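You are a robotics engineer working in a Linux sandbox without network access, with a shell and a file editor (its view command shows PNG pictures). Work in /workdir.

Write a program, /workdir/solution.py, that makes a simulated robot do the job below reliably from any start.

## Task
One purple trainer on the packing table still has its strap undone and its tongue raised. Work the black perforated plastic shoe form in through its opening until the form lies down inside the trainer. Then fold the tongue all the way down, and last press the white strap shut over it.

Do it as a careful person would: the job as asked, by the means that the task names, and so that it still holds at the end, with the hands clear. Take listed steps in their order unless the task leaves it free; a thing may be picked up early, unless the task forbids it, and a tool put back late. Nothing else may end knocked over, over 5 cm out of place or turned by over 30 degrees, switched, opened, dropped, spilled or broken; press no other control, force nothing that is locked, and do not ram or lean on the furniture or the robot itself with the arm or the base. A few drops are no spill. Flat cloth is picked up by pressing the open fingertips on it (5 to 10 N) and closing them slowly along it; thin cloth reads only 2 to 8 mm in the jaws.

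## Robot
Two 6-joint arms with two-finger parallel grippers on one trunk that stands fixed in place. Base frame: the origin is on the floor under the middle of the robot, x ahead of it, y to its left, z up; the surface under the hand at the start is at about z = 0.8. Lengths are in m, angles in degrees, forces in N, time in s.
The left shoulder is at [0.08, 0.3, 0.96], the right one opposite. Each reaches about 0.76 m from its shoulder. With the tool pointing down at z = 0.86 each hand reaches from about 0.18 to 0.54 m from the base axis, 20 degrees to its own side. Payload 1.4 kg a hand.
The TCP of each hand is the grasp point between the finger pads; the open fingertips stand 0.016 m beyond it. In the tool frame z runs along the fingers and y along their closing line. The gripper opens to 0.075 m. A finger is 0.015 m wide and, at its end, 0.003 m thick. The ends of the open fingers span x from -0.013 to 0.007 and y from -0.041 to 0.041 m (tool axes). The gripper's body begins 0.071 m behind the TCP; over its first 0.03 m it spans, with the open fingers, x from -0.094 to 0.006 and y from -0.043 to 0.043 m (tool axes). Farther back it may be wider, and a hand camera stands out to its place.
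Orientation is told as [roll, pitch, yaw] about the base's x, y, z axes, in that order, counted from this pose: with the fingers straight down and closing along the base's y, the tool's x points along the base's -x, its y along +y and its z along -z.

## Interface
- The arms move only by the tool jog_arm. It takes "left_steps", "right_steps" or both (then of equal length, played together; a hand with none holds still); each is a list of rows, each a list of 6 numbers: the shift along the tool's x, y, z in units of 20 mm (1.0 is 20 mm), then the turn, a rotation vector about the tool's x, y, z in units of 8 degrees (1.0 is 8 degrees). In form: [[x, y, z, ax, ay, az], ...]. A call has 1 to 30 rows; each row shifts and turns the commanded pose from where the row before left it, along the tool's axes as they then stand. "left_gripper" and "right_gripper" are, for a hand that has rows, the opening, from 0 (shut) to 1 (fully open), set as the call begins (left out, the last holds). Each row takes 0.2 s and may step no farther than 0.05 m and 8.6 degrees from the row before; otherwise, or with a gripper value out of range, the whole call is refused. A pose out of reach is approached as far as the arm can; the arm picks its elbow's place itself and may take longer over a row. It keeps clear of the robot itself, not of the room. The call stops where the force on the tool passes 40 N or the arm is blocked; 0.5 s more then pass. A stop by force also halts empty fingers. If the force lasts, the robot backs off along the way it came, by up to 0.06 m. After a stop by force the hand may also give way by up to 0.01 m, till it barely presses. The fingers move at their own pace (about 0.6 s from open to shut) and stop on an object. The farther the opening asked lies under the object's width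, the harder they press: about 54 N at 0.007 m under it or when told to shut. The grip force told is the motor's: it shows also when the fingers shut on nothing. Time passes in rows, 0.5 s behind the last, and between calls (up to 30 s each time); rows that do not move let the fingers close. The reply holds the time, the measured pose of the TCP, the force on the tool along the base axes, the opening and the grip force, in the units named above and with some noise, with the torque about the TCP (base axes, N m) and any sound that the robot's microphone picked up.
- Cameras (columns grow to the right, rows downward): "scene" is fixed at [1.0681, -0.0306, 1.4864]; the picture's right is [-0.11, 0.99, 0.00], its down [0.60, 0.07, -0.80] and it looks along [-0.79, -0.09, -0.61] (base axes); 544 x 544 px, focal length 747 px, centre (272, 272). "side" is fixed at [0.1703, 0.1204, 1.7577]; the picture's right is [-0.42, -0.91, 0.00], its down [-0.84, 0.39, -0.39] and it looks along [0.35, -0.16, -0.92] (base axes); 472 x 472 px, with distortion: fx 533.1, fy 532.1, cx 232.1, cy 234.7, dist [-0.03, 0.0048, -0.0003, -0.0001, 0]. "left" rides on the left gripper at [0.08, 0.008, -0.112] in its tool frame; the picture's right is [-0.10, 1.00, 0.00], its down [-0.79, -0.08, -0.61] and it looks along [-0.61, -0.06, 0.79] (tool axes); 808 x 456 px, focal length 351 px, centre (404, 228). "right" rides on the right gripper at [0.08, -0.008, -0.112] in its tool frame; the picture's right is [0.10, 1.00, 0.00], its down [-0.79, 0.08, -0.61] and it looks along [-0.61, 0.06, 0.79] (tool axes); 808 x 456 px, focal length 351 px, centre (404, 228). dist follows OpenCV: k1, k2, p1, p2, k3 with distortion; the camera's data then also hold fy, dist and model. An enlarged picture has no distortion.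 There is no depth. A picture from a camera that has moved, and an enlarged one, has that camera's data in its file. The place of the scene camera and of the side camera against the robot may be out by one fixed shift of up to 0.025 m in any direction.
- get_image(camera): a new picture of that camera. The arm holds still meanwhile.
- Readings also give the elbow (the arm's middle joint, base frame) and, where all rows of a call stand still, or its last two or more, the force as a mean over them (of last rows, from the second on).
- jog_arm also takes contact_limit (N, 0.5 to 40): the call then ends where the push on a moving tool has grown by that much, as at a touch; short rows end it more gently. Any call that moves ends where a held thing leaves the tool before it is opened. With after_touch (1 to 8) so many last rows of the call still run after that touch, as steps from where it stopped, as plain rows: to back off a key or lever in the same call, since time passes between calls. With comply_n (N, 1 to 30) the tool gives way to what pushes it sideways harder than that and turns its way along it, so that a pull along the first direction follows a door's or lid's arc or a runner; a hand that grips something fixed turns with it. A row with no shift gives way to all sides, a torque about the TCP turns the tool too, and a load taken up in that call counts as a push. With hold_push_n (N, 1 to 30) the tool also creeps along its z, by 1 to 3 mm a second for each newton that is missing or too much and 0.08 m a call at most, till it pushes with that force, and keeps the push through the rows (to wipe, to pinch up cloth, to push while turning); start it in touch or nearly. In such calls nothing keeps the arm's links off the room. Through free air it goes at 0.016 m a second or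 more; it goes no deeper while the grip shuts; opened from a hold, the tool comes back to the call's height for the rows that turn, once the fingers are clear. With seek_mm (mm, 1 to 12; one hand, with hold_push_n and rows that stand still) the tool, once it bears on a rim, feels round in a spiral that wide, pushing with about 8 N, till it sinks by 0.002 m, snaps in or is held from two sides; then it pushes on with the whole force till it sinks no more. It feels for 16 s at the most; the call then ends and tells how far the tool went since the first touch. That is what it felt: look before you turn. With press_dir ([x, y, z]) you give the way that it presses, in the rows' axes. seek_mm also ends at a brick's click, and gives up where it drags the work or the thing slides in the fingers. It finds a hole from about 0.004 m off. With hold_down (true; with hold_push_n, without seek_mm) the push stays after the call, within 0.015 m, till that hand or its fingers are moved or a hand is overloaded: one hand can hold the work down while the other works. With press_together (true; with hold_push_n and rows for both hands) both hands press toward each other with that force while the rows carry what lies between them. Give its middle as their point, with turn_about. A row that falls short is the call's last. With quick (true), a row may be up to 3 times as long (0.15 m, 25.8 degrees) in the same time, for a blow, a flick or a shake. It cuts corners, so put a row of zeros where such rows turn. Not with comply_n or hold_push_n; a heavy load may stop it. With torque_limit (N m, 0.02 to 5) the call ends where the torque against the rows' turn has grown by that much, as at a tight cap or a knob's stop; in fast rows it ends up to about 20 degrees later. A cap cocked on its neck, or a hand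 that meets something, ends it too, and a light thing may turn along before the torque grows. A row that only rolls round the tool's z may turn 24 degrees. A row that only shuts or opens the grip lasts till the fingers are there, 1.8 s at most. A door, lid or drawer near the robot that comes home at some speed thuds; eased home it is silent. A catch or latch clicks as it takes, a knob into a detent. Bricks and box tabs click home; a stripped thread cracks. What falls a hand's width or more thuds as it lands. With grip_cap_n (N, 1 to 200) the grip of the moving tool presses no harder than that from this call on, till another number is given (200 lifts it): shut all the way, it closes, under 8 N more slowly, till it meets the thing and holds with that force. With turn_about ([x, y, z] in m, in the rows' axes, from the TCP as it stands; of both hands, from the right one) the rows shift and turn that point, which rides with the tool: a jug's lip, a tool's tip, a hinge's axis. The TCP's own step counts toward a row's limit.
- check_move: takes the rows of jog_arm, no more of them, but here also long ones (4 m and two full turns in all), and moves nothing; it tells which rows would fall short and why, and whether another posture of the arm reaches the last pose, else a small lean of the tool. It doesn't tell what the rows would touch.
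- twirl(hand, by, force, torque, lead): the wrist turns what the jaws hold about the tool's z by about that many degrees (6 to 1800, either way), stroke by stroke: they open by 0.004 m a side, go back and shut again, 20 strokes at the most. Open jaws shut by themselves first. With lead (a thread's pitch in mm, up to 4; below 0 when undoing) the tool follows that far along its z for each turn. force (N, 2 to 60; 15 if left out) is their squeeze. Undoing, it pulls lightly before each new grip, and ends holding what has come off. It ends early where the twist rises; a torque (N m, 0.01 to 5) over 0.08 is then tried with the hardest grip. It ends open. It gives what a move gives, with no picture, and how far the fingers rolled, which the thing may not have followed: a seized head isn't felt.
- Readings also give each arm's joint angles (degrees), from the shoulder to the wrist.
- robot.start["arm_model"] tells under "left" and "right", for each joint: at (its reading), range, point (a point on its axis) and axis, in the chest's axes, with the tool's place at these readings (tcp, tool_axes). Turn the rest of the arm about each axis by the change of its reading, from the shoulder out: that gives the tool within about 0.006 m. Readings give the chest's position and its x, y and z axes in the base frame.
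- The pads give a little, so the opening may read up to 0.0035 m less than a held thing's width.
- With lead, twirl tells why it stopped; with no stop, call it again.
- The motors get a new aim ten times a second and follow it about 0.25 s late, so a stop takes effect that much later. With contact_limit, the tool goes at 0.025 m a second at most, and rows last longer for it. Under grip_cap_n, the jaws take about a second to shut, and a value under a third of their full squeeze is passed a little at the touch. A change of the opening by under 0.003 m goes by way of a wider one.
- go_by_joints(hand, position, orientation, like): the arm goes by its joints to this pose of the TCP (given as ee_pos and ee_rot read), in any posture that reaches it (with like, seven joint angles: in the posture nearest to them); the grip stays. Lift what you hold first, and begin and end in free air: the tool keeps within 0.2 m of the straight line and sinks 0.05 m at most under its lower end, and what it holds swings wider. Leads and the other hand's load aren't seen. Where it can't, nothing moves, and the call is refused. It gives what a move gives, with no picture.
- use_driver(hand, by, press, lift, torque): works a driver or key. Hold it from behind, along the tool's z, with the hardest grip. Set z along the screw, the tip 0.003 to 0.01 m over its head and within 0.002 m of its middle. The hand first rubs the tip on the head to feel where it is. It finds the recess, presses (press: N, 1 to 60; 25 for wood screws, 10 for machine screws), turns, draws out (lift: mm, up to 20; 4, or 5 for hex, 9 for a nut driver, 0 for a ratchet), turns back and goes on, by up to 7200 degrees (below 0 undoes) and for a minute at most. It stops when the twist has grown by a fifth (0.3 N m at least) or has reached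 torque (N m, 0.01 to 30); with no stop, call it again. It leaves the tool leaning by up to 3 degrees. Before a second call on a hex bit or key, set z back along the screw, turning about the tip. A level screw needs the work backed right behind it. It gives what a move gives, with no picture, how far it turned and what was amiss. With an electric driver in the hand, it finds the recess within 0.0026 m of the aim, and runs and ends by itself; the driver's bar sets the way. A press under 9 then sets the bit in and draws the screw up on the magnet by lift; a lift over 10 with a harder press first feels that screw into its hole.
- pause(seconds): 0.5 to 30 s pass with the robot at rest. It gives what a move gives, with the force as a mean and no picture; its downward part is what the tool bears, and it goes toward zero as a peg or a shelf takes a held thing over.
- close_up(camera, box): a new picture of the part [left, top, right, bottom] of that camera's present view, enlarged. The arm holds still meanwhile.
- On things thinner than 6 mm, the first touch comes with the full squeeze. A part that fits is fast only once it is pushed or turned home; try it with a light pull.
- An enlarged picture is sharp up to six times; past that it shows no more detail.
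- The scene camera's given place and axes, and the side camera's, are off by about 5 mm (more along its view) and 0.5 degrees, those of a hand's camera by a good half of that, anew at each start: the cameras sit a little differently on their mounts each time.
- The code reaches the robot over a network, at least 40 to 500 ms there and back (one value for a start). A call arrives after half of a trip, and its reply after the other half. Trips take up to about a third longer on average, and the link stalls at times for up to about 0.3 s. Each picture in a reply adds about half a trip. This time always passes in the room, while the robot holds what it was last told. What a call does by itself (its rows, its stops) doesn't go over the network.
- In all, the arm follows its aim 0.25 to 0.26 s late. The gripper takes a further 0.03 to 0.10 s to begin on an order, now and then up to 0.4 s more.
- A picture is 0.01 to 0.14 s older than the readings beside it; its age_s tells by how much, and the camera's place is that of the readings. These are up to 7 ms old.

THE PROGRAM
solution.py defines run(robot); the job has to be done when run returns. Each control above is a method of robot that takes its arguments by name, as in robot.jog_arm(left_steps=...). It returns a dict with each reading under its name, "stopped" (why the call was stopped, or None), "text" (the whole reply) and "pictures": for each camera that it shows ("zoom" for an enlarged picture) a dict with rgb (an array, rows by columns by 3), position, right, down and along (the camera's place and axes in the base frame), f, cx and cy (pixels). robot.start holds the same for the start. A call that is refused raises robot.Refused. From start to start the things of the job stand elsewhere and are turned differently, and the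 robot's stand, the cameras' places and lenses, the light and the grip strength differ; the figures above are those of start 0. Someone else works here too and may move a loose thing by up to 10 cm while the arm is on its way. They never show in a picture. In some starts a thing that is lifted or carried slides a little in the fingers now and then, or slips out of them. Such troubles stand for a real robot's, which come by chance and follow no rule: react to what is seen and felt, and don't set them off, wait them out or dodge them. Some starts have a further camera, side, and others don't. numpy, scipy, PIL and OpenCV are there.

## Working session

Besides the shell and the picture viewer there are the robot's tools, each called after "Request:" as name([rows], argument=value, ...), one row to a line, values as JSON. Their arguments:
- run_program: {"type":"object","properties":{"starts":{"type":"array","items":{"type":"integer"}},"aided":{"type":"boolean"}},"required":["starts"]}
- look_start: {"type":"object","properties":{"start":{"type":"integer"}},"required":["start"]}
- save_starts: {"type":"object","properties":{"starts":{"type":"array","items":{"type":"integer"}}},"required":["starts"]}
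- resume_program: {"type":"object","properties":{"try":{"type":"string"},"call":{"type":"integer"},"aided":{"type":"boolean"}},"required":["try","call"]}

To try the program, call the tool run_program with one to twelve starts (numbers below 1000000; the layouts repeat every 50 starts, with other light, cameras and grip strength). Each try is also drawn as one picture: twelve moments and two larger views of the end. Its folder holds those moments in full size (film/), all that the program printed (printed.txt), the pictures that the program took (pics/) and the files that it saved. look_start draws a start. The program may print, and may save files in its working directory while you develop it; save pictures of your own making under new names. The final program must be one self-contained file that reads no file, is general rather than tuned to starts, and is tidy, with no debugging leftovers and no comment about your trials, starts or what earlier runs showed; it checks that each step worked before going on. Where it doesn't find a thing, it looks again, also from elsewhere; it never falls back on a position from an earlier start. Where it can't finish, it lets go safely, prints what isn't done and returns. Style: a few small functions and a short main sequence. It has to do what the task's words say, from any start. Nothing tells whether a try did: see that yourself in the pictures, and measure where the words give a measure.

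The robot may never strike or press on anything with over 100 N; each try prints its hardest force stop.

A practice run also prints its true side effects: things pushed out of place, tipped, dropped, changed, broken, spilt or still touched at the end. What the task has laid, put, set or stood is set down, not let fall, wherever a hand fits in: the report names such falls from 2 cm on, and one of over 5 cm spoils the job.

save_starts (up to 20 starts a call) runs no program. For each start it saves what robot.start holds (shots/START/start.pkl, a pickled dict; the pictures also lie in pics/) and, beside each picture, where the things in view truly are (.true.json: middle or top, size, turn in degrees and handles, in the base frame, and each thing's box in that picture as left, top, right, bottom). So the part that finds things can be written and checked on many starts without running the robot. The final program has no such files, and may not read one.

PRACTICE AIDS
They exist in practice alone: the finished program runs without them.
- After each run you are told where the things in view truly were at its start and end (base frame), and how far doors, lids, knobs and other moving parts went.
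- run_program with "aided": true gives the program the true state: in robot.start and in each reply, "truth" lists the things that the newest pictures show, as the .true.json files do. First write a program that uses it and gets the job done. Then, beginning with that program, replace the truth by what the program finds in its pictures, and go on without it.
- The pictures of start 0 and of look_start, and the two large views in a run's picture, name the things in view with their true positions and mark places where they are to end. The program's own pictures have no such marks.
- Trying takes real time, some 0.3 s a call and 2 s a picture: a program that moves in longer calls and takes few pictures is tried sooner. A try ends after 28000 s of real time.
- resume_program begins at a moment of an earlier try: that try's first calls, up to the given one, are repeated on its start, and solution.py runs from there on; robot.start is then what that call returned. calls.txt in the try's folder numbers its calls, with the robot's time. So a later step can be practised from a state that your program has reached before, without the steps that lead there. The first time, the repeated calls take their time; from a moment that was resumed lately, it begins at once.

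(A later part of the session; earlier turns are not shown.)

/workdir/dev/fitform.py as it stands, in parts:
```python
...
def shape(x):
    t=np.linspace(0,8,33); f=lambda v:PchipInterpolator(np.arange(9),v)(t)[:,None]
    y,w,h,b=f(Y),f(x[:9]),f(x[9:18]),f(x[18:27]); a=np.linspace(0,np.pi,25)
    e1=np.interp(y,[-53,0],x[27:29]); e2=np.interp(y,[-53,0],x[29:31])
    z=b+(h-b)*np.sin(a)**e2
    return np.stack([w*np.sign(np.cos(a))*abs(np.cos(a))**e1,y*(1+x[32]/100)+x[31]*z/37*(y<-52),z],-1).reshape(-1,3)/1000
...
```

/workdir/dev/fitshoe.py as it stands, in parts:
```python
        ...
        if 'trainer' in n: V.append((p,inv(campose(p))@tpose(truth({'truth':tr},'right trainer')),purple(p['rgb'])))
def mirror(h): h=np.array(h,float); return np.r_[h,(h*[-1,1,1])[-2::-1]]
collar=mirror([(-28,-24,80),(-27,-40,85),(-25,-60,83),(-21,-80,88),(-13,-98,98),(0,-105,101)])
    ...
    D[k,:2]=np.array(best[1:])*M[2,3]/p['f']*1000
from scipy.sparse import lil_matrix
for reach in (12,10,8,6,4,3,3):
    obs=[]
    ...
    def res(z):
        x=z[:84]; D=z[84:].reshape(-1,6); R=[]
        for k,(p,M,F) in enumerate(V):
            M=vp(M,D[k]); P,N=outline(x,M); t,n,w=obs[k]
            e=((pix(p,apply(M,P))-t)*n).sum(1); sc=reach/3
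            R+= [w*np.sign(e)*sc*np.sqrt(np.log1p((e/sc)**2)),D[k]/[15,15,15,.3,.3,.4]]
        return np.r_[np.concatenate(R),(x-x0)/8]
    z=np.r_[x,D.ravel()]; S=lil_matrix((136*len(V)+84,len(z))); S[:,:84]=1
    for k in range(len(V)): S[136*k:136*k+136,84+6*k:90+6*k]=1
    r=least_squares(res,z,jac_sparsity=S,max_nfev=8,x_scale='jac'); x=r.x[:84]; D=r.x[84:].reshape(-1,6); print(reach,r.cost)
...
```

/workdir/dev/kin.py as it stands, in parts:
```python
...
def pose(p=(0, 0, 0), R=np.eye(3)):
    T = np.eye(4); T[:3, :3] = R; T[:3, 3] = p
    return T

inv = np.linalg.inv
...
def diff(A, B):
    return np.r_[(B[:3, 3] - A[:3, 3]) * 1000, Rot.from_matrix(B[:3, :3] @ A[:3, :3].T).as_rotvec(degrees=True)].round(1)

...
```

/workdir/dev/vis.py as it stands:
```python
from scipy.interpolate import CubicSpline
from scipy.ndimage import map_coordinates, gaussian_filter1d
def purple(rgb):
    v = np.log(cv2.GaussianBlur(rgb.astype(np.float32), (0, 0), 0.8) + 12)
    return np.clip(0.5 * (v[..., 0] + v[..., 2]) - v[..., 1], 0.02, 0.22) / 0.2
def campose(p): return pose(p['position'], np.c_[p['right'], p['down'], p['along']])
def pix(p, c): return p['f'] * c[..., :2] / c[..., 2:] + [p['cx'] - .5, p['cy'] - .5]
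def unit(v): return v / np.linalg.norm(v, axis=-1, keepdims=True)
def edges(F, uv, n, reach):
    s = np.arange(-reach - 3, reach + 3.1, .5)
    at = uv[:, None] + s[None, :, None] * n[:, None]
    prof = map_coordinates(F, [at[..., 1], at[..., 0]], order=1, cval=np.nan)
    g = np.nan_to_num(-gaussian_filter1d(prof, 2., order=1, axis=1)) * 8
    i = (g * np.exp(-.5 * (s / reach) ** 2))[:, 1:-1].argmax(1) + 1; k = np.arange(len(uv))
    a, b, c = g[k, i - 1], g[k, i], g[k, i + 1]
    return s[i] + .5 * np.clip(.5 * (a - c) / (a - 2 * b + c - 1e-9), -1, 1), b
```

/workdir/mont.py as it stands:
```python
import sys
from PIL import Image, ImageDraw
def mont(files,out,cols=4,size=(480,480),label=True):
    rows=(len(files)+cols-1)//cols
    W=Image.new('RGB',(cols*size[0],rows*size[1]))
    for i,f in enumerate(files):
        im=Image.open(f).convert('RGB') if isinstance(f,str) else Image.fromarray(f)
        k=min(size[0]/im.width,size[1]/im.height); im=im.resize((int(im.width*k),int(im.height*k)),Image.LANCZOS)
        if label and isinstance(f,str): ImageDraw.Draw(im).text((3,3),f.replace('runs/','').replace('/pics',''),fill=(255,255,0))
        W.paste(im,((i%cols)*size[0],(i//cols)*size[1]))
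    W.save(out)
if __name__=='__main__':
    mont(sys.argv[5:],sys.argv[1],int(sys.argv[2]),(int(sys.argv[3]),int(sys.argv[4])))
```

View /workdir/pics/b.png

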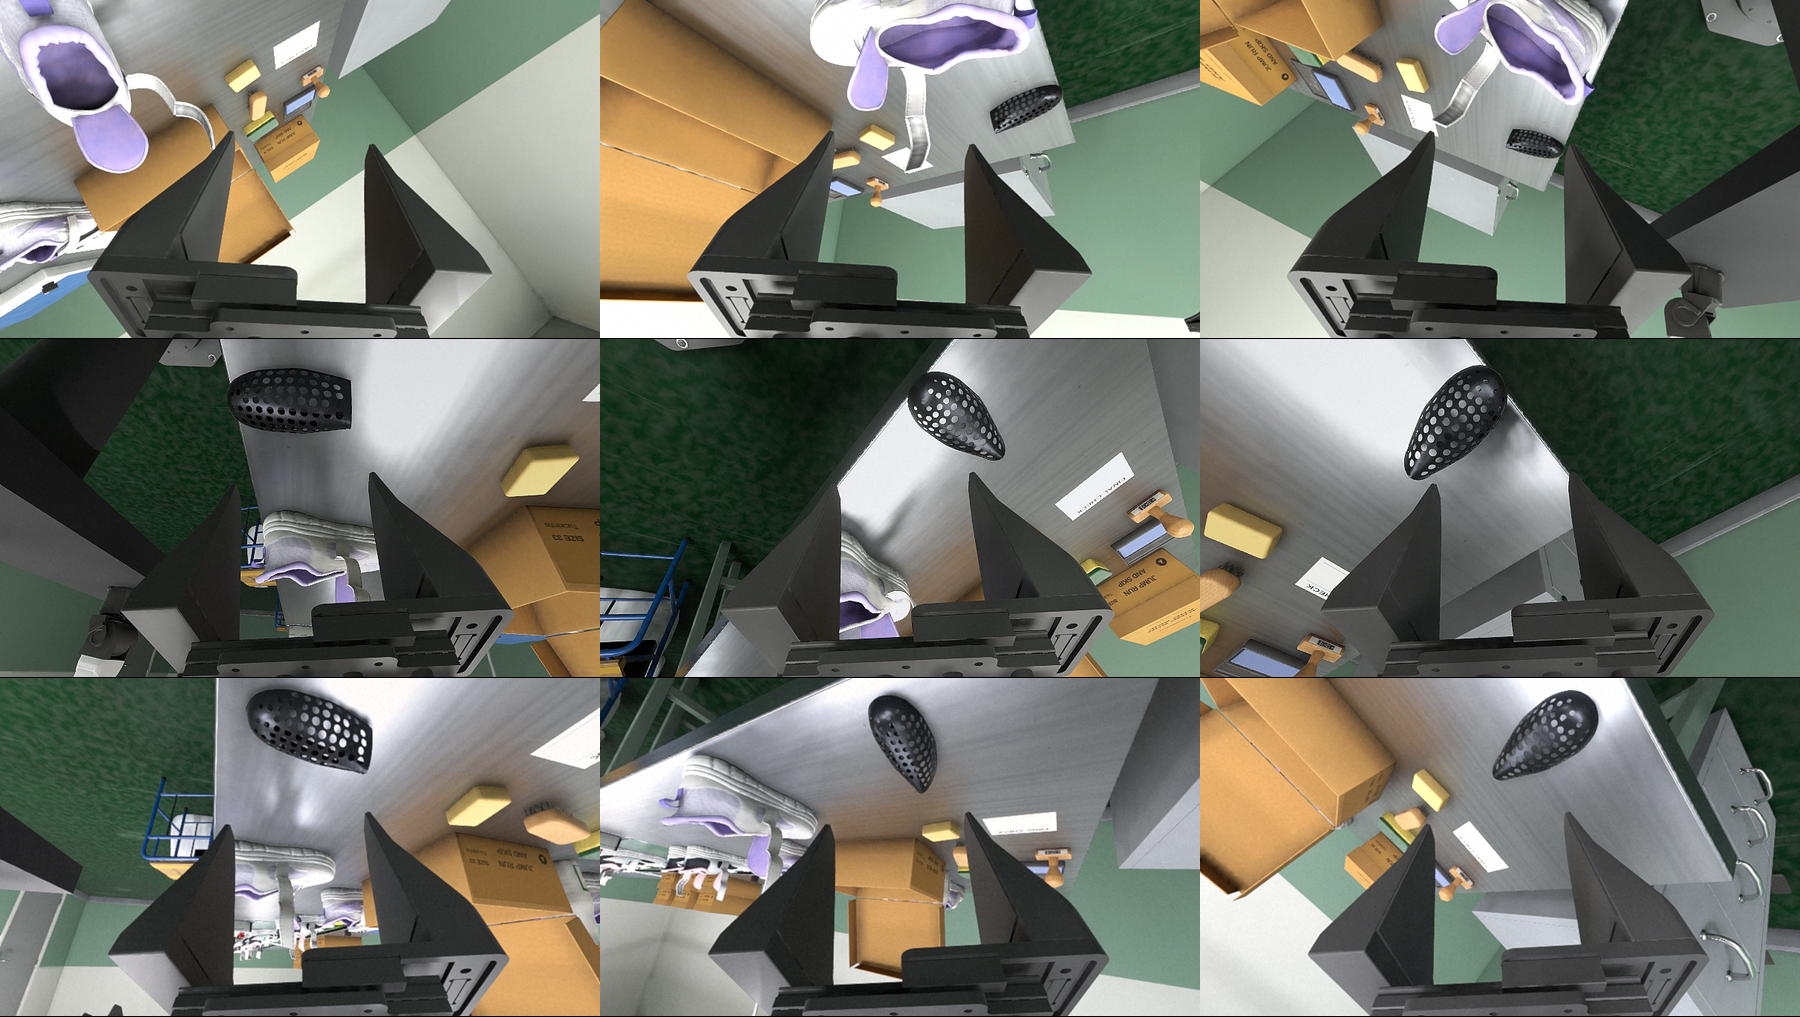

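```bash
cd /workdir; python3 - <<'E'
s=open('dev/fitshoe.py').read()
head=s[:s.index("def mirror")]
body='''
xo,VO=pickle.load(open('dev/shoe.pkl','rb'))
V=[(p,M@pose([-.0008,.003,-.0005]),v[2]) for (p,M),v in zip(VO,V)]
def mirror(h): h=np.array(h,float); h[-1,0]=0; return np.r_[h,(h*[-1,1,1])[-2::-1]]
collar=[(-27,-28,85),(-26,-40,81),(-24.3,-54,75),(-21.3,-68,79),(-18.3,-82,85),(-14,-96,92),(-8,-103,96.5),(0,-106,98.5)]
throat=[(28,-22,84),(26.5,-8,78),(23,5,72),(16,18,67.5),(8,25,66.5),(0,27.4,66.5)]
tongue=[(22.6,25,72),(25.8,25,90),(26.6,27,110),(23,33,125),(12,42,133),(0,45.4,135.3)]
def curve(K,n):
    t=np.linspace(0,len(K)-1,n); c=CubicSpline(np.arange(len(K)),K); return c(t),c(t,1)
def unpack(x): return x[:24].reshape(-1,3),x[24:42].reshape(-1,3),x[42:60].reshape(-1,3),x[60:63]
def outline(x,M):
    a,b,c,r=unpack(x); eye=inv(M)[:3,3]*1000; Ps=[];Ns=[]
    for K,n,rr,fl in ((a,60,r[0],0),(b,30,-r[1],0),(c,40,r[2],1)):
        C,Tn=curve(mirror(K),n); N=unit(np.cross(Tn,eye-C))
        if fl: N*=np.sign(((C-C.mean(0))*N).sum(1))[:,None]
        Ps.append(C+rr*N); Ns.append(N)
    return np.vstack(Ps)/1000,np.vstack(Ns)
def vp(M,d):
    M=M@pose(R=Rot.from_rotvec(d[3:],degrees=True).as_matrix()); M[:3,3]+=d[:3]/1000; return M
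x=np.r_[np.ravel(collar),np.ravel(throat),np.ravel(tongue),4,2.7,1.5]; x0=x.copy()
D=np.zeros((len(V),6))
'''
tail=s[s.index("from scipy.sparse"):s.index("ims=[]")].replace('84+6*k:90+6*k','63+6*k:69+6*k').replace('84','63').replace('(12,10,8,6,4,3,3)','(5,3,3)').replace('(x-x0)/8','(x-x0)/1')
exec(head+body+tail)
E
```

```text
5 680.604883334057
3 346.79736103700225
3 338.00012313467283
[[-27.2, -27.6, 84.9], [-26.0, -40.3, 80.2], [-24.5, -54.0, 75.0], [-21.2, -68.6, 79.0], [-18.4, -82.1, 85.2], [-14.1, -95.6, 91.6], [-7.2, -103.4, 96.7], [0.0, -105.8, 98.4]]
[[27.7, -21.9, 84.0], [26.5, -8.3, 77.7], [23.1, 5.2, 71.9], [16.5, 18.2, 67.9], [8.1, 25.3, 66.5], [0.0, 27.5, 67.0]]
[[22.4, 25.1, 72.1], [25.6, 25.4, 89.9], [27.5, 27.0, 110.8], [23.6, 32.1, 124.9], [12.5, 42.1, 133.0], [0.0, 45.5, 135.3]]
[4.0, 2.6, 1.6]
[ 0.05 -0.11 -0.89  0.01  0.02 -0.06] [0.49 0.33 1.25 0.19 0.12 0.08]
```

```bash
cd /workdir; mkdir -p src; cat > src/a_geom.py <<'E'
"""Put the shoe form into the open trainer, fold its tongue down and press its strap shut."""
import cv2
import numpy as np
from numpy.linalg import inv, norm
from scipy.interpolate import CubicSpline, PchipInterpolator
from scipy.ndimage import gaussian_filter1d, map_coordinates
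from scipy.spatial.transform import Rotation

TABLE = 0.8
SIDE = {"left": 1.0, "right": -1.0}


class Unfinished(Exception):
    """A step that cannot be completed."""


# ---------------------------------------------------------------- poses (4 x 4 matrices)

def pose(place=(0, 0, 0), axes=np.eye(3)):
    place, axes = np.asarray(place, float), np.asarray(axes)
    T = np.zeros(np.broadcast_shapes(place.shape[:-1], axes.shape[:-2]) + (4, 4))
    T[..., :3, :3], T[..., :3, 3], T[..., 3, 3] = axes, place, 1
    return T


def shift(x=0.0, y=0.0, z=0.0):
    return pose(np.stack(np.broadcast_arrays(x, y, z), -1))


def spin(vector):
    vector = np.asarray(vector, float)
    axes = Rotation.from_rotvec(vector.reshape(-1, 3), degrees=True).as_matrix()
    return pose(axes=axes.reshape(vector.shape[:-1] + (3, 3)))


def turn(axis, degrees):
    return spin(np.multiply.outer(degrees, np.eye(3)["xyz".index(axis)]))


def apply(T, points):
    points = np.asarray(points, float)
    moved = np.atleast_2d(points) @ np.swapaxes(T[..., :3, :3], -1, -2) + T[..., None, :3, 3]
    return moved if points.ndim > 1 else moved[..., 0, :]


def unit(v):
    return v / (norm(v, axis=-1, keepdims=True) + 1e-12)


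def wrap(degrees):
    return (degrees + 180) % 360 - 180


def yaw_of(T):
    return np.degrees(np.arctan2(-T[..., 0, 1], T[..., 1, 1]))


def on_table(x, y, yaw):
    return shift(x, y, TABLE) @ turn("z", yaw)


def gap(A, B):
    """Shift (m) and rotation vector (degrees), in base axes, that lead from pose A to pose B."""
    return np.r_[B[:3, 3] - A[:3, 3], Rotation.from_matrix(B[:3, :3] @ A[:3, :3].T).as_rotvec(degrees=True)]


def nudge(T, by):
    return pose(T[:3, 3] + by[:3], (spin(by[3:]) @ T)[:3, :3])


def between(A, B, step=0.045, degrees=8.0):
    way = gap(A, B)
    count = int(max(norm(way[:3]) / step, norm(way[3:]) / degrees)) + 1
    return [nudge(A, way * k / count) for k in range(1, count + 1)]


# ---------------------------------------------------------------- the arm's kinematics

DOWN = np.diag([-1.0, 1.0, -1.0, 1.0])
UPPER_ARM, FOREARM, WRIST = 0.264, 0.2523, 0.074
WRIST_CENTRE = (-0.0441, 0.0, -0.1662)  # tool frame
JOINT_LOW = np.array([-120, -88, 0, -74.2, -88, -118])
JOINT_HIGH = np.array([120, 118, 161, 101.7, 88, 118])


def shoulder(hand):
    return np.array([0.06, 0.3 * SIDE[hand], 0.96])


def joints(hand, T):
    """Base turn, shoulder, elbow bend, wrist bend, wrist swing and roll for tool poses, and their room to the limits."""
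    w = apply(T, WRIST_CENTRE) - shoulder(hand)
    yaw = np.arctan2(w[..., 1], w[..., 0])
    c, s = np.cos(yaw)[..., None], np.sin(yaw)[..., None]
    outward, sideways = c * T[..., 0, :3] + s * T[..., 1, :3], c * T[..., 1, :3] - s * T[..., 0, :3]
    lean = np.arctan2(outward[..., 2], -T[..., 2, 2])
    r = np.hypot(w[..., 0], w[..., 1]) - 0.02 - WRIST * np.sin(lean)
    h = w[..., 2] + WRIST * np.cos(lean)
    bend = np.arccos(np.clip((r * r + h * h - UPPER_ARM ** 2 - FOREARM ** 2) / (2 * UPPER_ARM * FOREARM), -1, 1))
    raised = np.arctan2(r, h) - np.arctan2(FOREARM * np.sin(bend), UPPER_ARM + FOREARM * np.cos(bend))
    q = np.degrees(np.stack([yaw, raised, bend, np.pi - lean - raised - bend, np.arcsin(np.clip(sideways[..., 2], -1, 1)),
                             np.arctan2(-sideways[..., 0], sideways[..., 1])], -1))
    room = np.minimum(q - JOINT_LOW, JOINT_HIGH - q)
    room[..., 2] = np.minimum(1000 * (UPPER_ARM + FOREARM - np.hypot(r, h)), JOINT_HIGH[2] - q[..., 2])
    return q, room.min(-1)


def tool_poses(hand, q):
    yaw, raised, bend, wrist, swing, roll = np.moveaxis(q, -1, 0)
    return (pose(shoulder(hand)) @ turn("z", yaw) @ shift(x=0.02) @ turn("y", raised) @ shift(z=UPPER_ARM)
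            @ turn("y", bend) @ shift(z=FOREARM) @ turn("y", wrist - 180) @ shift(z=-WRIST)
            @ turn("x", swing) @ turn("z", roll) @ DOWN @ inv(pose(WRIST_CENTRE)))


E
cat > src/b_see.py <<'E'
# ---------------------------------------------------------------- shapes (mm; x right, y to the toe, z up from the sole)

COLLAR = [(-27.2, -27.6, 84.9), (-26, -40.3, 80.2), (-24.5, -54, 75), (-21.2, -68.6, 79), (-18.4, -82.1, 85.2),
          (-14.1, -95.6, 91.6), (-7.2, -103.4, 96.7), (0, -105.8, 98.4)]
THROAT = [(27.7, -21.9, 84), (26.5, -8.3, 77.7), (23.1, 5.2, 71.9), (16.5, 18.2, 67.9), (8.1, 25.3, 66.5), (0, 27.5, 67)]
TONGUE = [(22.4, 25.1, 72.1), (25.6, 25.4, 89.9), (27.5, 27, 110.8), (23.6, 32.1, 124.9), (12.5, 42.1, 133), (0, 45.5, 135.3)]
TONGUE_HINGE, TONGUE_RAISED = (0, 0.030, 0.066), 75
FORM_SECTIONS = [(-53.5, 16.1, 36.2), (-35, 21.9, 33.5), (-18, 26.5, 31), (0, 27.5, 27), (18, 27.2, 23),  # y, half width, height
                 (33.3, 24, 19.3), (43.4, 19, 15.3), (50.5, 10.5, 10.4), (53.5, 3, 2)]


def piping(half, count):
    """Points and tangents along a mirrored curve."""
    knots = np.r_[half, np.multiply(half, [-1, 1, 1])[-2::-1]] / 1000
    curve, at = CubicSpline(np.arange(len(knots)), knots), np.linspace(0, len(knots) - 1, count)
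    return curve(at), curve(at, 1)


def form_shell():
    y, width, height = PchipInterpolator(np.arange(9), FORM_SECTIONS)(np.linspace(0, 8, 25)).T[..., None]
    arc = np.linspace(0, np.pi, 21)
    across = np.sign(np.cos(arc)) * abs(np.cos(arc)) ** np.interp(y, [-53, 0], [1, 0.5])
    return np.stack(np.broadcast_arrays(width * across, y, height * np.sin(arc) ** 1.55), -1).reshape(-1, 3) / 1000


PIPINGS = piping(COLLAR, 56), piping(THROAT, 28), piping(TONGUE, 32)
SHELL = form_shell()


def tongue_at(angle):
    return pose(TONGUE_HINGE) @ turn("x", TONGUE_RAISED - angle) @ inv(pose(TONGUE_HINGE))


def trainer_outline(eye, tongue=TONGUE_RAISED):
    """Where purple meets other colours as seen from eye: points, and directions away from the purple."""
    (collar, collar_way), (throat, throat_way), (flap, flap_way) = PIPINGS
    folded = tongue_at(tongue)
    flap, flap_way = apply(folded, flap), flap_way @ folded[:3, :3].T
    line = np.r_[collar, throat, flap]
    out = unit(np.cross(np.r_[collar_way, throat_way, flap_way], eye - line))
    out[-len(flap):] *= np.sign(((flap - flap.mean(0)) * out[-len(flap):]).sum(1))[:, None]
    radius = np.repeat([0.004, -0.0026, 0.0016], [len(collar), len(throat), len(flap)])
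    return line + radius[:, None] * out, out


def form_outline(eye, count=72):
    """The form's silhouette as seen from eye: points, and directions away from it."""
    rays = SHELL - eye
    along = unit(rays.mean(0))
    across = np.linalg.svd(along[None])[2][1:]
    flat = rays @ across.T / (rays @ along)[:, None]
    corners = cv2.convexHull(flat.astype(np.float32), returnPoints=False)[:, 0]
    corners = np.r_[corners, corners[0]]
    length = np.r_[0, np.cumsum(norm(np.diff(flat[corners], axis=0), axis=1))]
    at = np.linspace(0, length[-1], count, endpoint=False)
    line = np.stack([np.interp(at, length, c) for c in SHELL[corners].T], -1)
    out = unit(np.cross(np.diff(SHELL[corners], axis=0)[np.searchsorted(length, at, "right") - 1], eye - line))
    return line, out * np.sign(((line - SHELL.mean(0)) * out).sum(1))[:, None]


# ---------------------------------------------------------------- seeing

class View:
    """One picture with its camera's data."""

    def __init__(self, picture):
        self.rgb = picture["rgb"].astype(np.float32)
        self.camera = pose(picture["position"], np.c_[picture["right"], picture["down"], picture["along"]])
        self.f, self.centre = picture["f"], np.array([picture["cx"], picture["cy"]]) - 0.5
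        self.hidden = np.zeros(self.rgb.shape[:2], np.uint8)

    def pixels(self, T, points):
        seen = apply(inv(self.camera) @ T, points)
        return self.f * seen[..., :2] / np.maximum(seen[..., 2:], 0.005) + self.centre

    def eye(self, T):
        return apply(inv(T), self.camera[:3, 3])

    def scale(self, T):
        """Pixels to the metre at T."""
        return self.f / apply(inv(self.camera), T[:3, 3])[2]

    def hide(self, T, points, margin=7):
        hull = cv2.convexHull(self.pixels(T, points).round().astype(np.int32))
        cv2.fillPoly(self.hidden, [hull], 1)
        cv2.polylines(self.hidden, [hull], True, 1, 2 * margin)

    def purple(self):
        level = np.log(cv2.GaussianBlur(self.rgb, (0, 0), 0.8) + 12)
        tint = (level[..., 0] + level[..., 2]) / 2 - level[..., 1]
        return np.where(self.hidden, np.nan, np.clip(tint, 0.02, 0.22) / 0.2)

    def black(self, T):
        """Darkness, with light spots of the size of the form's holes at T filled in."""
        size = int(0.008 * self.scale(T)) | 1
        light = cv2.GaussianBlur(self.rgb.max(2), (0, 0), 0.7)
        light = cv2.morphologyEx(light, cv2.MORPH_OPEN, cv2.getStructuringElement(cv2.MORPH_ELLIPSE, (size, size)))
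        return np.where(self.hidden, np.nan, -2 * np.log(light + 60))

    def drawn(self, outline, T):
        points, out = outline(self.eye(T))
        at = self.pixels(T, points)
        return points, at, unit(self.pixels(T, points + 1e-4 * out) - at)


def slide(view, shade, outline, T, reach, level=False):
    """Slide the outline over the picture by up to reach (m); the best score, and the pose that goes with it."""
    points, at, out = view.drawn(outline, T)
    step = max(1.0, 0.002 * view.scale(T))
    steps = np.arange(-reach * view.scale(T), reach * view.scale(T), step)
    offsets = np.stack(np.meshgrid(steps, steps), -1).reshape(-1, 1, 2)
    inside, outside = (cv2.remap(shade, (at + side * step * out + offsets).astype(np.float32), None, cv2.INTER_NEAREST,
                                 borderValue=np.nan) for side in (-1.4, 1.4))
    scores = np.nan_to_num(np.clip(inside - outside, -0.6, 0.6) / 0.6, nan=0.15).mean(1)
    middle = apply(T, points.mean(0))
    spot = view.pixels(T, points.mean(0)) + offsets[scores.argmax(), 0]
    ray = view.camera[:3, :3] @ np.r_[(spot - view.centre) / view.f, 1]
    plane = np.eye(3)[2] if level else view.camera[:3, 2]
    found = view.camera[:3, 3] + ray * ((middle - view.camera[:3, 3]) @ plane) / (ray @ plane)
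    return scores.max(), pose(found - middle) @ T


def edges(shade, at, out, reach):
    """Offset (px) and strength of the steepest fall in shade near each outline point; NaN where it is hidden."""
    steps = np.arange(-reach - 3, reach + 3.1, 0.5)
    spots = at[:, None] + steps[:, None] * out[:, None]
    profile = map_coordinates(shade, [spots[..., 1], spots[..., 0]], order=1, cval=np.nan)
    fall = np.nan_to_num(-8 * gaussian_filter1d(profile, 2.0, order=1, axis=1))
    best = (fall * np.exp(-0.5 * (steps / reach) ** 2))[:, 1:-1].argmax(1) + 1
    a, b, c = (fall[np.arange(len(at)), best + k] for k in (-1, 0, 1))
    offset = steps[best] + 0.5 * np.clip(0.5 * (a - c) / (a - 2 * b + c - 1e-9), -1, 1)
    return offset, b + 0 * profile[:, len(steps) // 2]


def snap(view, shade, outline, T, prior, spread):
    """Pull the outline onto the picture's edges; the share of it that lies on an edge, and the pose.

    spread tells how far the pose may differ from prior: x, y, z in m, then turns about them in degrees.
    """
    probes = np.diag([1e-4] * 3 + [1e-2] * 3)
    for width in (0.005, 0.004, 0.003, 0.003, 0.002, 0.002, 0.0015, 0.0015):
        reach = max(2.0, width * view.scale(T))
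        points, at, out = view.drawn(outline, T)
        offset, strength = edges(shade, at, out, reach)
        trust = np.clip((np.nan_to_num(strength) - 0.1) / 0.4, 0, 1)
        slopes = np.stack([((view.pixels(nudge(T, p), points) - at) * out).sum(1) / p.sum() for p in probes], 1) * spread
        change = np.zeros(6)
        for _ in range(4):
            weight = trust / (1 + ((offset - slopes @ change) / (0.3 * reach)) ** 2) / 4
            change = np.linalg.solve(slopes.T * weight @ slopes + np.eye(6), slopes.T * weight @ offset + gap(T, prior) / spread)
        T = nudge(T, change * spread)
    hits = (abs(offset - slopes @ change) < 0.6 * reach) & (trust > 0.1)
    return hits.sum() / max(np.isfinite(strength).sum(), 0.4 * len(at)), T


E
cat > dev/common.py <<'E'
import glob,sys,pickle,json,time
sys.path.insert(0,'/workdir')
from mont import mont
for _f in sorted(glob.glob('/workdir/src/*.py')): exec(compile(open(_f).read(),_f,'exec'))
np.set_printoptions(suppress=True,linewidth=200,precision=3)
def truth(r, name):
    ts = [t for t in r['truth'] if name in t['name']]
    return ts[0] if ts else None
def tpose(t): return on_table(t['centre'][0],t['centre'][1],t['yaw'])
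def mm(g): return (g*[1000,1000,1000,1,1,1]).round(1)
def draw(view,outline,T,im=None,col=(255,0,0)):
    im=view.rgb.astype(np.uint8).copy() if im is None else im
    for u in view.drawn(outline,T)[1]: cv2.circle(im,tuple(np.clip(u,-999,2000).round().astype(int).tolist()),1,col,-1)
    return im
E
cat > dev/t1.py <<'E'
exec(open('/workdir/dev/common.py').read())
ims=[]
for f in sorted(glob.glob('runs/004_*/z.pkl')):
    s,out=pickle.load(open(f,'rb'))
    for n,c,o in out:
        if c not in SIDE: continue
        v=View(o['pictures'][c]); T0=tpose(truth(s,'right trainer' if n=='shoe' else 'form'))
        sh,ol=(v.purple(),trainer_outline) if n=='shoe' else (v.black(T0),form_outline)
        a,T=slide(v,sh,ol,T0,.04); b,T=snap(v,sh,ol,T,T0,np.array([.02,.02,.02,5,5,5]))
        H=pose(o[c+'_ee_pos'],Rotation.from_euler('xyz',o[c+'_ee_rot'],degrees=True).as_matrix())@DOWN
        Ht=T0@inv(T)@H
        q=joints(c,H)[0]
        print(f[14:16],n,'%.2f %.2f'%(a,b),mm(gap(H,Ht)),q.round(),(joints(c,Ht)[0]-q).round(1) if n=='shoe' else '')
        ims.append(draw(v,ol,T))
print(abs(tool_poses(c,q)-H).max())
mont(ims[::5],'pics/a.png',4,(480,271))
E
time python3 dev/t1.py
```

```text
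1/ shoe 0.65 0.85 [-5.   8.1  1.4 -1.  -2.1  0.2] [ 44.   8.  81.  40.  -7. -57.] [ 2.1 -0.   0.1 -1.  -2.9  0.6]
1/ shoe 0.73 0.67 [-5.6 -7.6 10.6  2.6 -1.4 -0.8] [23. 33. 38. 87. 10. 22.] [-1.4 -4.8  5.7 -3.2  1.9 -0.2]
1/ shoe 0.71 0.71 [-5.9 -7.9 14.   2.8 -1.6 -1.5] [29. 15. 60. 78.  8. 61.] [-1.1 -4.   2.6 -1.5  1.3 -1.1]
1/ form 0.96 1.00 [ 0.2 -0.9  1.3  1.  -2.  -1.8] [-11.  38.  51.  91. -20. -71.] 
1/ form 0.94 0.97 [ 0.  -4.1  2.   0.8  0.4 -1.9] [-34.  23.  75.  76.  12.  -8.] 
1/ form 0.87 0.89 [-1.6 -1.2  1.6 -1.3 -1.2 -3.3] [-6. 32. 65. 87. -4. 63.] 
11 shoe 0.54 0.73 [-14.3  -8.7  10.4   0.1  -1.3   1.7] [  1.  24.  49.  92.  11. -68.] [-1.5 -3.6  2.9  0.1  1.   3.1]
11 shoe 0.59 0.62 [-6.8 -7.5  5.8  2.1  2.  -2.2] [ 2.  8. 76. 64. 22. 32.] [-1.9 -0.2 -1.3  2.9  1.7 -1.5]
11 shoe 0.51 0.74 [ -7.8 -10.2   9.9   2.2   1.1  -3.7] [11. 32. 36. 80.  5. 60.] [-1.4 -0.2 -2.6  3.2  0.9 -3.2]
11 form 1.00 1.00 [ 2.2  1.4  1.3 -1.2 -1.8 -1.2] [-15.  43.  43.  81. -24. -48.] 
11 form 1.00 1.00 [-2.4 -1.1  6.6 -0.2 -1.8 -1.3] [-15.  14.  87.  48. -13.  -0.] 
11 form 1.00 1.00 [-3.7 -1.7  7.6 -0.5 -1.5 -0.5] [-15.  16.  91.  39.  -6.  70.] 
14 shoe 0.41 0.57 [-5.6  4.8  1.8 -1.1  0.3 -2.9] [ 35.   8.  81.  40.  -7. -56.] [ 2.3  0.2 -1.3  2.4 -4.5 -2.8]
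14 shoe 0.40 0.51 [ -0.4 -11.4   4.6   1.5   0.6   1.8] [29. 30. 33. 92.  2. 12.] [-2.2 -1.4  1.   0.4  3.2  3. ]
14 shoe 0.37 0.50 [ -1.  -21.9   5.3   3.5   1.1   0.1] [23. 37. 28. 94. 19. 64.] [-4.1 -2.7  3.6 -0.1  5.   2.8]
14 form 1.00 0.99 [-8.9  3.   3.5  2.4 -1.9  0.9] [  9.  44.  44.  73. -30. -51.] 
14 form 1.00 0.97 [-9.9  7.6  2.2 -0.6 -2.7 -1.3] [  0.  45.  42.  73. -14.  -6.] 
14 form 0.90 0.91 [-7.6 -3.5  9.5 -0.4 -2.1 -1. ] [-7. 24. 80. 42. 11. 60.] 
16 shoe 0.36 0.43 [-15.5  -0.5  -1.4  -0.6   2.2  -2.7] [ 18.   8.  71.  88. -26. -64.] [ 0.8 -0.3  0.3  4.  -0.5 -3.9]
16 shoe 0.31 0.49 [-14.2 -14.9  -3.    1.1   2.7   1.8] [12. 11. 68. 73. -5.  3.] [-2.9 -1.7  2.   2.   3.6  3.5]
16 shoe 0.51 0.69 [-14.8 -10.   -2.    0.7   1.3  -0.2] [-3. 31. 40. 94. 25. 59.] [-1.8 -2.4  4.1  0.4  1.   1.6]
16 form 0.98 1.00 [-7.4  4.7 -3.8 -0.6  0.4  2.4] [-27.  21.  75.  67. -14. -61.] 
16 form 1.00 1.00 [-2.7 -5.9 -1.3  1.6  0.3  2.8] [-24.  54.  24.  96. -14. -11.] 
16 form 1.00 1.00 [ 3.7  0.1 -0.3  0.1  1.4  2.1] [ -3.  10. 103.  45. -30.  75.] 
17 shoe 0.55 0.61 [ 3.8 -2.5  2.4  1.6 -0.2 -1.9] [ 28.  46.  17.  94. -27. -60.] [-0.7  1.7 -3.8  2.   0.7 -1.8]
17 shoe 0.36 0.50 [ -5.  -10.6  12.7   3.   -0.9   1.9] [10. 34. 34. 84. 13. -5.] [-2.5 -1.9  0.9  0.5  4.5  2.6]
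17 shoe 0.43 0.34 [-2.5  1.6 15.9 -1.3 -0.1  1. ] [15. 37. 28. 94. 13. 64.] [  0.7   3.9 -11.1   7.5  -1.1   0.8]
17 form 0.92 1.00 [-3.1 -2.3  6.4  0.5 -2.3  2.5] [-44.  34.  57.  78.   8. -62.] 
17 form 0.84 0.95 [ 0.6 -6.8  5.8  1.2 -0.7  1.6] [-29.  38.  48.  75.  -1.   3.] 
17 form 0.75 0.94 [  0.9 -15.    1.5   1.2  -3.3   2.6] [-49.  42.  46.  80.  33.  56.] 
3/ shoe 0.31 0.39 [-14.2  -4.5  14.7   2.5  -0.7   3.9] [ 12.  28.  40.  93. -16. -59.] [-1.6 -4.7  3.8 -1.3  4.1  4.5]
3/ shoe 0.54 0.70 [-18.3   3.    7.1  -0.9  -3.7   0.8] [-3. 13. 67. 73. -5.  3.] [ 0.6 -7.5  8.4 -4.6 -0.6  0.5]
3/ shoe 0.58 0.68 [-8.4 -1.8  7.5 -0.1 -1.7  0.1] [-15.  25.  49.  85.  13.  30.] [-0.7 -3.4  3.4 -1.5  0.6  0.6]
3/ form 0.71 0.96 [ 1.1  3.8  7.  -0.7 -0.6  1.1] [-21.  22.  77.  66. -28. -53.] 
3/ form 0.83 0.98 [-13.   -7.6   6.4  -2.1  -2.5   1.8] [-50.  20.  81.  64.  26.  -5.] 
3/ form 0.99 1.00 [-2.9 -6.8  4.6 -0.7 -1.8  1.4] [-24.  38.  52.  94.   3.  49.] 
4/ shoe 0.67 0.78 [ 0.7 -1.  -1.5  0.6  2.3  1.4] [  8.  33.  42.  69.   7. -77.] [-0.7  3.5 -6.2  5.1  1.9  1.1]
4/ shoe 0.35 0.49 [-9.3 -9.6 -5.4  0.4  0.1  3.3] [ 26.  46.  17.  85. -24.   2.] [ -1.   -9.5  18.  -10.1   2.7   3.7]
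4/ shoe 0.45 0.54 [ -9.1 -14.1 -10.2   3.3   0.2   1. ] [ 2. 43. 33. 60. 33. 65.] [-2.7 -3.5  9.  -5.1  4.9  0.4]
4/ form 0.98 1.00 [-2.3  4.   4.5  2.   1.7  0.7] [-15.  37.  57.  58.  -6. -49.] 
4/ form 1.00 1.00 [-5.2  2.6  2.1  1.4  1.2  0.9] [-13.  11.  89.  43.  -3.  -3.] 
4/ form 1.00 1.00 [-8.3  3.1  2.4  2.  -0.7 -0.3] [-19.  56.  17.  83.  12.  60.] 
5/ shoe 0.48 0.66 [-1.1 -1.1  0.5  0.8 -0.5  0.4] [ 11.  28.  40.  80.  -7. -63.] [-0.4 -1.2  2.  -1.4  1.   0.3]
5/ shoe 0.55 0.66 [-2.1 -3.5  2.   0.5  0.4  0.5] [ 12.  45.  20.  84. -25.   2.] [-0.6 -0.7  0.5  0.2  1.   0.7]
5/ shoe 0.57 0.72 [ 0.2 -3.4  6.2 -0.   1.2  0.5] [ 5. 43. 23. 86. 16. 29.] [ -0.5   6.7 -14.4   9.2   0.5   0.9]
5/ form 1.00 0.99 [-6.2 -4.1  1.2 -1.6 -3.9 -0.8] [-31.  52.  33.  79.  24. -62.] 
5/ form 0.81 0.94 [ 1.5 -2.7  8.  -0.1 -2.  -0.4] [-18.  24.  79.  41.   4.   3.] 
5/ form 0.96 0.96 [ 0.3 -4.1 10.9 -0.9 -0.6  1.6] [-29.  31.  69.  51.  32.  55.] Traceback (most recent call last):
  File "/workdir/dev/t1.py", line 9, in <module>
    a,T=slide(v,sh,ol,T0,.04); b,T=snap(v,sh,ol,T,T0,np.array([.02,.02,.02,5,5,5]))
        ~~~~~^^^^^^^^^^^^^^^^
  File "/workdir/src/b_see.py", line 112, in slide
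    inside, outside = (cv2.remap(shade, (at + side * step * out + offsets).astype(np.float32), None, cv2.INTER_NEAREST,
    ^^^^^^^^^^^^^^^
  File "/workdir/src/b_see.py", line 112, in <genexpr>
    inside, outside = (cv2.remap(shade, (at + side * step * out + offsets).astype(np.float32), None, cv2.INTER_NEAREST,
                       ~~~~~~~~~^^^^^^^^^^^^^^^^^^^^^^^^^^^^^^^^^^^^^^^^^^^^^^^^^^^^^^^^^^^^^^^^^^^^^^^^^^^^^^^^^^^^^^^
                                 borderValue=np.nan) for side in (-1.4, 1.4))
                                 ^^^^^^^^^^^^^^^^^^^
cv2.error: OpenCV(4.12.0) /io/opencv/modules/imgproc/src/imgwarp.cpp:1703: error: (-215:Assertion failed) !_map1.empty() in function 'remap'


real	0m2.527s
user	0m2.572s
sys	0m0.159s
```

View /workdir/pics/a.png

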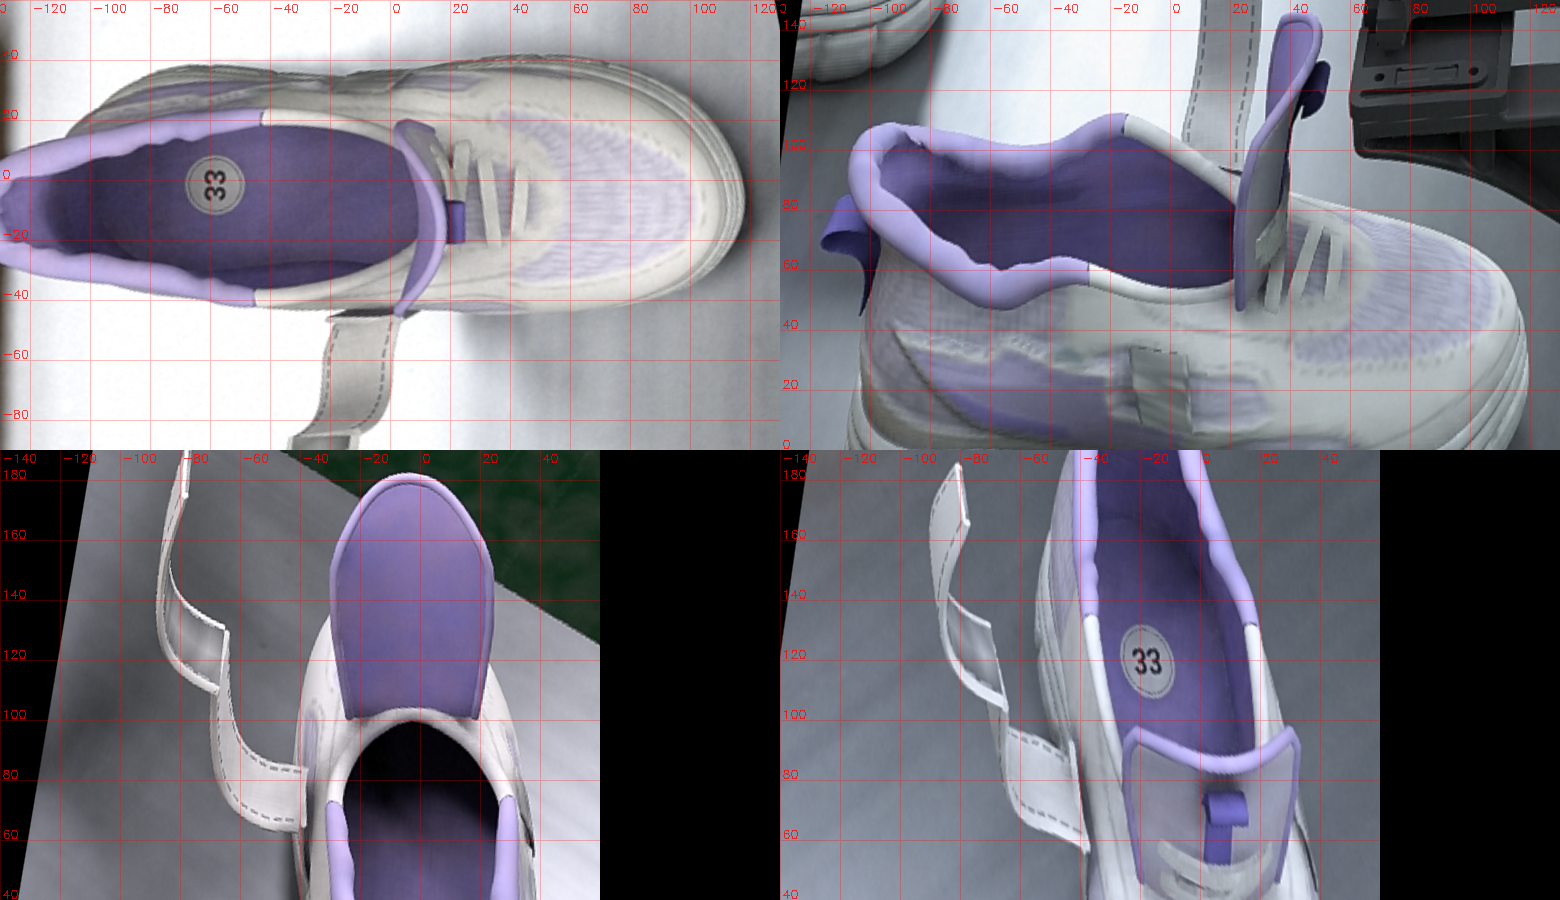

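```bash
cd /workdir; cat > dev/t1.py <<'E'
exec(open('/workdir/dev/common.py').read())
ims=[]
for f in sorted(glob.glob('runs/004_*/z.pkl'))[:-1]:
    s,out=pickle.load(open(f,'rb'))
    for n,c,o in out:
        if c!='right': continue
        v=View(o['pictures'][c]); T0=tpose(truth(s,'right trainer' if n=='shoe' else 'form'))
        sh,ol=(v.purple(),trainer_outline) if n=='shoe' else (v.black(T0),form_outline)
        a,T=slide(v,sh,ol,T0,.04); b,T=snap(v,sh,ol,T,T0,np.array([.02,.02,.02,5,5,5]))
        u=int(np.clip(v.drawn(ol,T)[1][:,0].mean()-170,0,468))
        ims.append((b,np.vstack([draw(v,ol,T)[:260,u:u+340],np.repeat((sh*230).astype(np.uint8)[:260,u:u+340,None],3,2)])))
ims.sort(key=lambda a:a[0])
mont([i for b,i in ims[:5]],'pics/a.png',5,(380,581))
E
time python3 dev/t1.py
```

```text
real	0m1.874s
user	0m1.909s
sys	0m0.156s
```

View /workdir/pics/a.png

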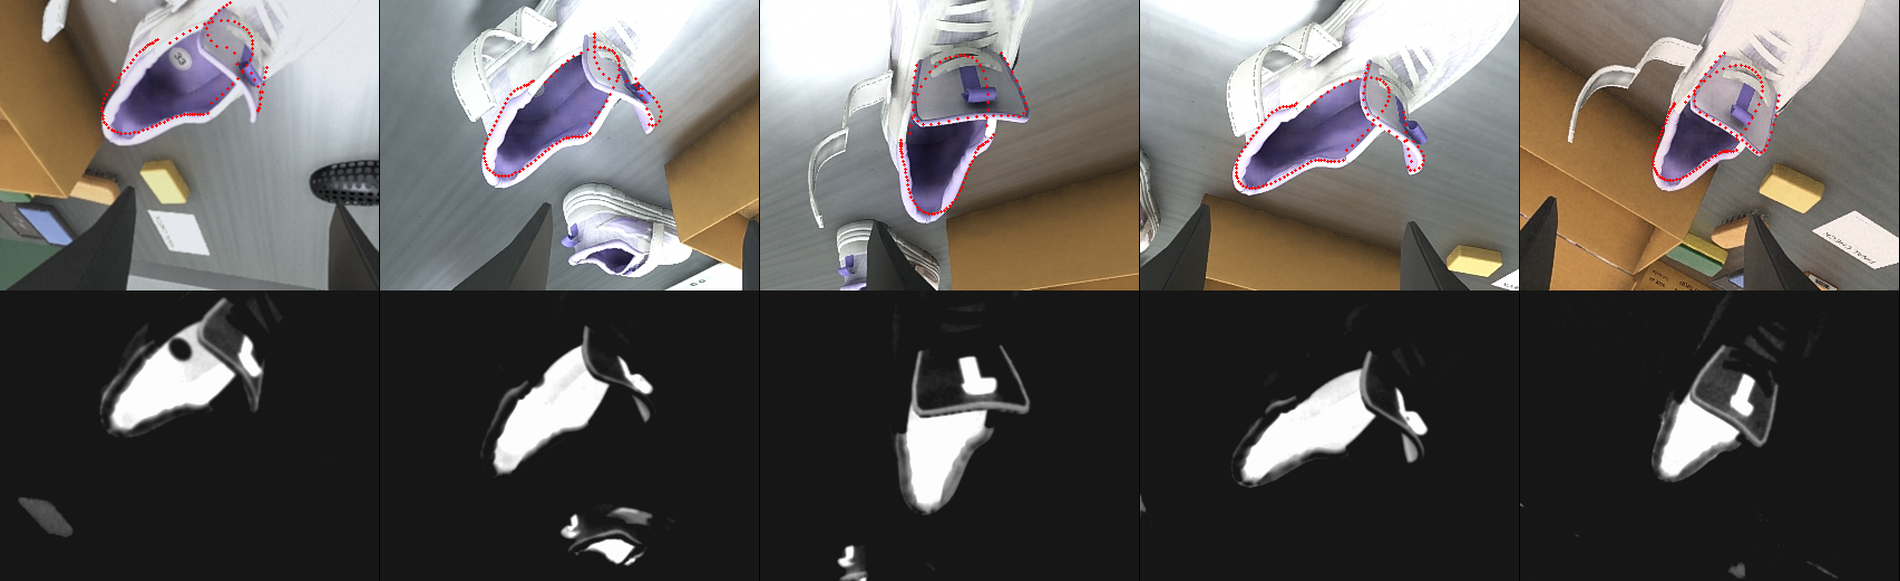

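```bash
cd /workdir; cat > dev/t2.py <<'E'
exec(open('/workdir/dev/common.py').read())
_,VO=pickle.load(open('dev/shoe.pkl','rb'))
R=[]
for p,M in VO:
    v=View(p); T=v.camera@M@shift(-.0008,.003,-.0005)
    _,T=snap(v,v.purple(),trainer_outline,T,T,np.array([.002,.002,.002,.3,.3,.3]))
    L=-2*np.log(cv2.GaussianBlur(v.rgb[...,1],(0,0),.7)+60)
    for j,(line,way) in enumerate(PIPINGS):
        out=unit(np.cross(way,v.eye(T)-line))
        if j==2: out*=np.sign(((line-line.mean(0))*out).sum(1))[:,None]
        r=[.004,.0026,.0016][j]
        pts,at,n=v.drawn(lambda e:(line-r*out,out),T); o,s=edges(L,at,n,6)
        k=np.arange(len(line)); k=np.minimum(k,k[::-1])
        R+=list(np.c_[k*0+j,k,-out[:,2],r*1000-o/v.scale(T)*1000,s])
R=np.array(R)
for j in range(3):
    for k0 in range(0,28,4):
        a=R[(R[:,0]==j)&(R[:,1]//4==k0//4)]
        if len(a): print(j,k0,[(lambda b:'%.1f±%.1f s%.2f'%(np.median(b[:,3]),1.5*np.median(abs(b[:,3]-np.median(b[:,3]))),np.median(b[:,4])) if len(b)>3 else '-')(a[(a[:,2]>lo)&(a[:,2]<hi)]) for lo,hi in ((-1,-.45),(-.45,-.15),(-.15,.15),(.15,.45),(.45,1))])
E
python3 dev/t2.py
```

```text
0 0 ['2.0±0.4 s0.65', '2.3±0.4 s1.03', '2.4±0.5 s1.31', '2.6±0.6 s1.31', '3.2±0.8 s1.91']
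0 4 ['1.9±0.6 s0.67', '3.3±0.7 s1.03', '4.0±1.0 s1.25', '4.8±1.2 s1.32', '5.7±0.6 s1.90']
0 8 ['3.5±0.5 s0.66', '4.2±0.6 s1.15', '4.6±0.7 s1.43', '5.1±0.8 s1.40', '5.5±0.6 s1.93']
0 12 ['3.5±1.1 s0.65', '4.5±0.5 s1.26', '5.1±0.4 s1.64', '5.2±0.4 s1.36', '5.2±0.4 s2.14']
0 16 ['2.1±1.2 s1.03', '4.0±0.9 s1.13', '5.4±1.0 s1.27', '6.3±0.7 s1.57', '5.8±0.6 s1.74']
0 20 ['2.6±1.4 s0.60', '3.8±1.1 s0.73', '4.5±1.1 s0.79', '5.4±1.1 s0.92', '6.0±0.9 s1.28']
0 24 ['4.2±0.9 s0.48', '5.5±0.8 s0.53', '6.2±1.0 s0.60', '6.5±0.9 s0.74', '6.6±0.8 s1.36']
1 0 ['2.1±0.1 s1.22', '2.2±0.2 s1.66', '2.2±0.1 s1.64', '2.1±0.2 s1.75', '2.1±0.1 s2.28']
1 4 ['2.1±0.1 s1.71', '2.3±0.2 s1.67', '2.1±0.2 s1.45', '2.1±0.2 s1.49', '2.1±0.3 s2.07']
1 8 ['2.3±0.2 s2.42', '2.2±0.1 s1.65', '2.2±0.1 s1.28', '2.3±2.4 s1.06', '2.6±2.5 s0.35']
1 12 ['2.2±0.1 s2.53', '2.0±0.1 s1.81', '2.1±0.1 s1.33', '3.6±1.9 s0.59', '4.6±2.1 s0.75']
2 0 ['-', '-', '-2.0±0.5 s0.71', '-2.2±0.2 s1.18', '-']
2 4 ['-', '-0.3±1.0 s0.52', '-2.0±0.5 s0.73', '-', '-']
2 8 ['0.3±0.6 s0.75', '0.6±0.7 s0.68', '1.4±0.3 s0.58', '1.9±2.1 s0.84', '1.2±0.7 s0.47']
2 12 ['0.8±0.8 s0.92', '0.8±0.2 s0.52', '1.3±0.2 s0.53', '1.6±0.3 s0.52', '2.1±0.9 s0.58']
```

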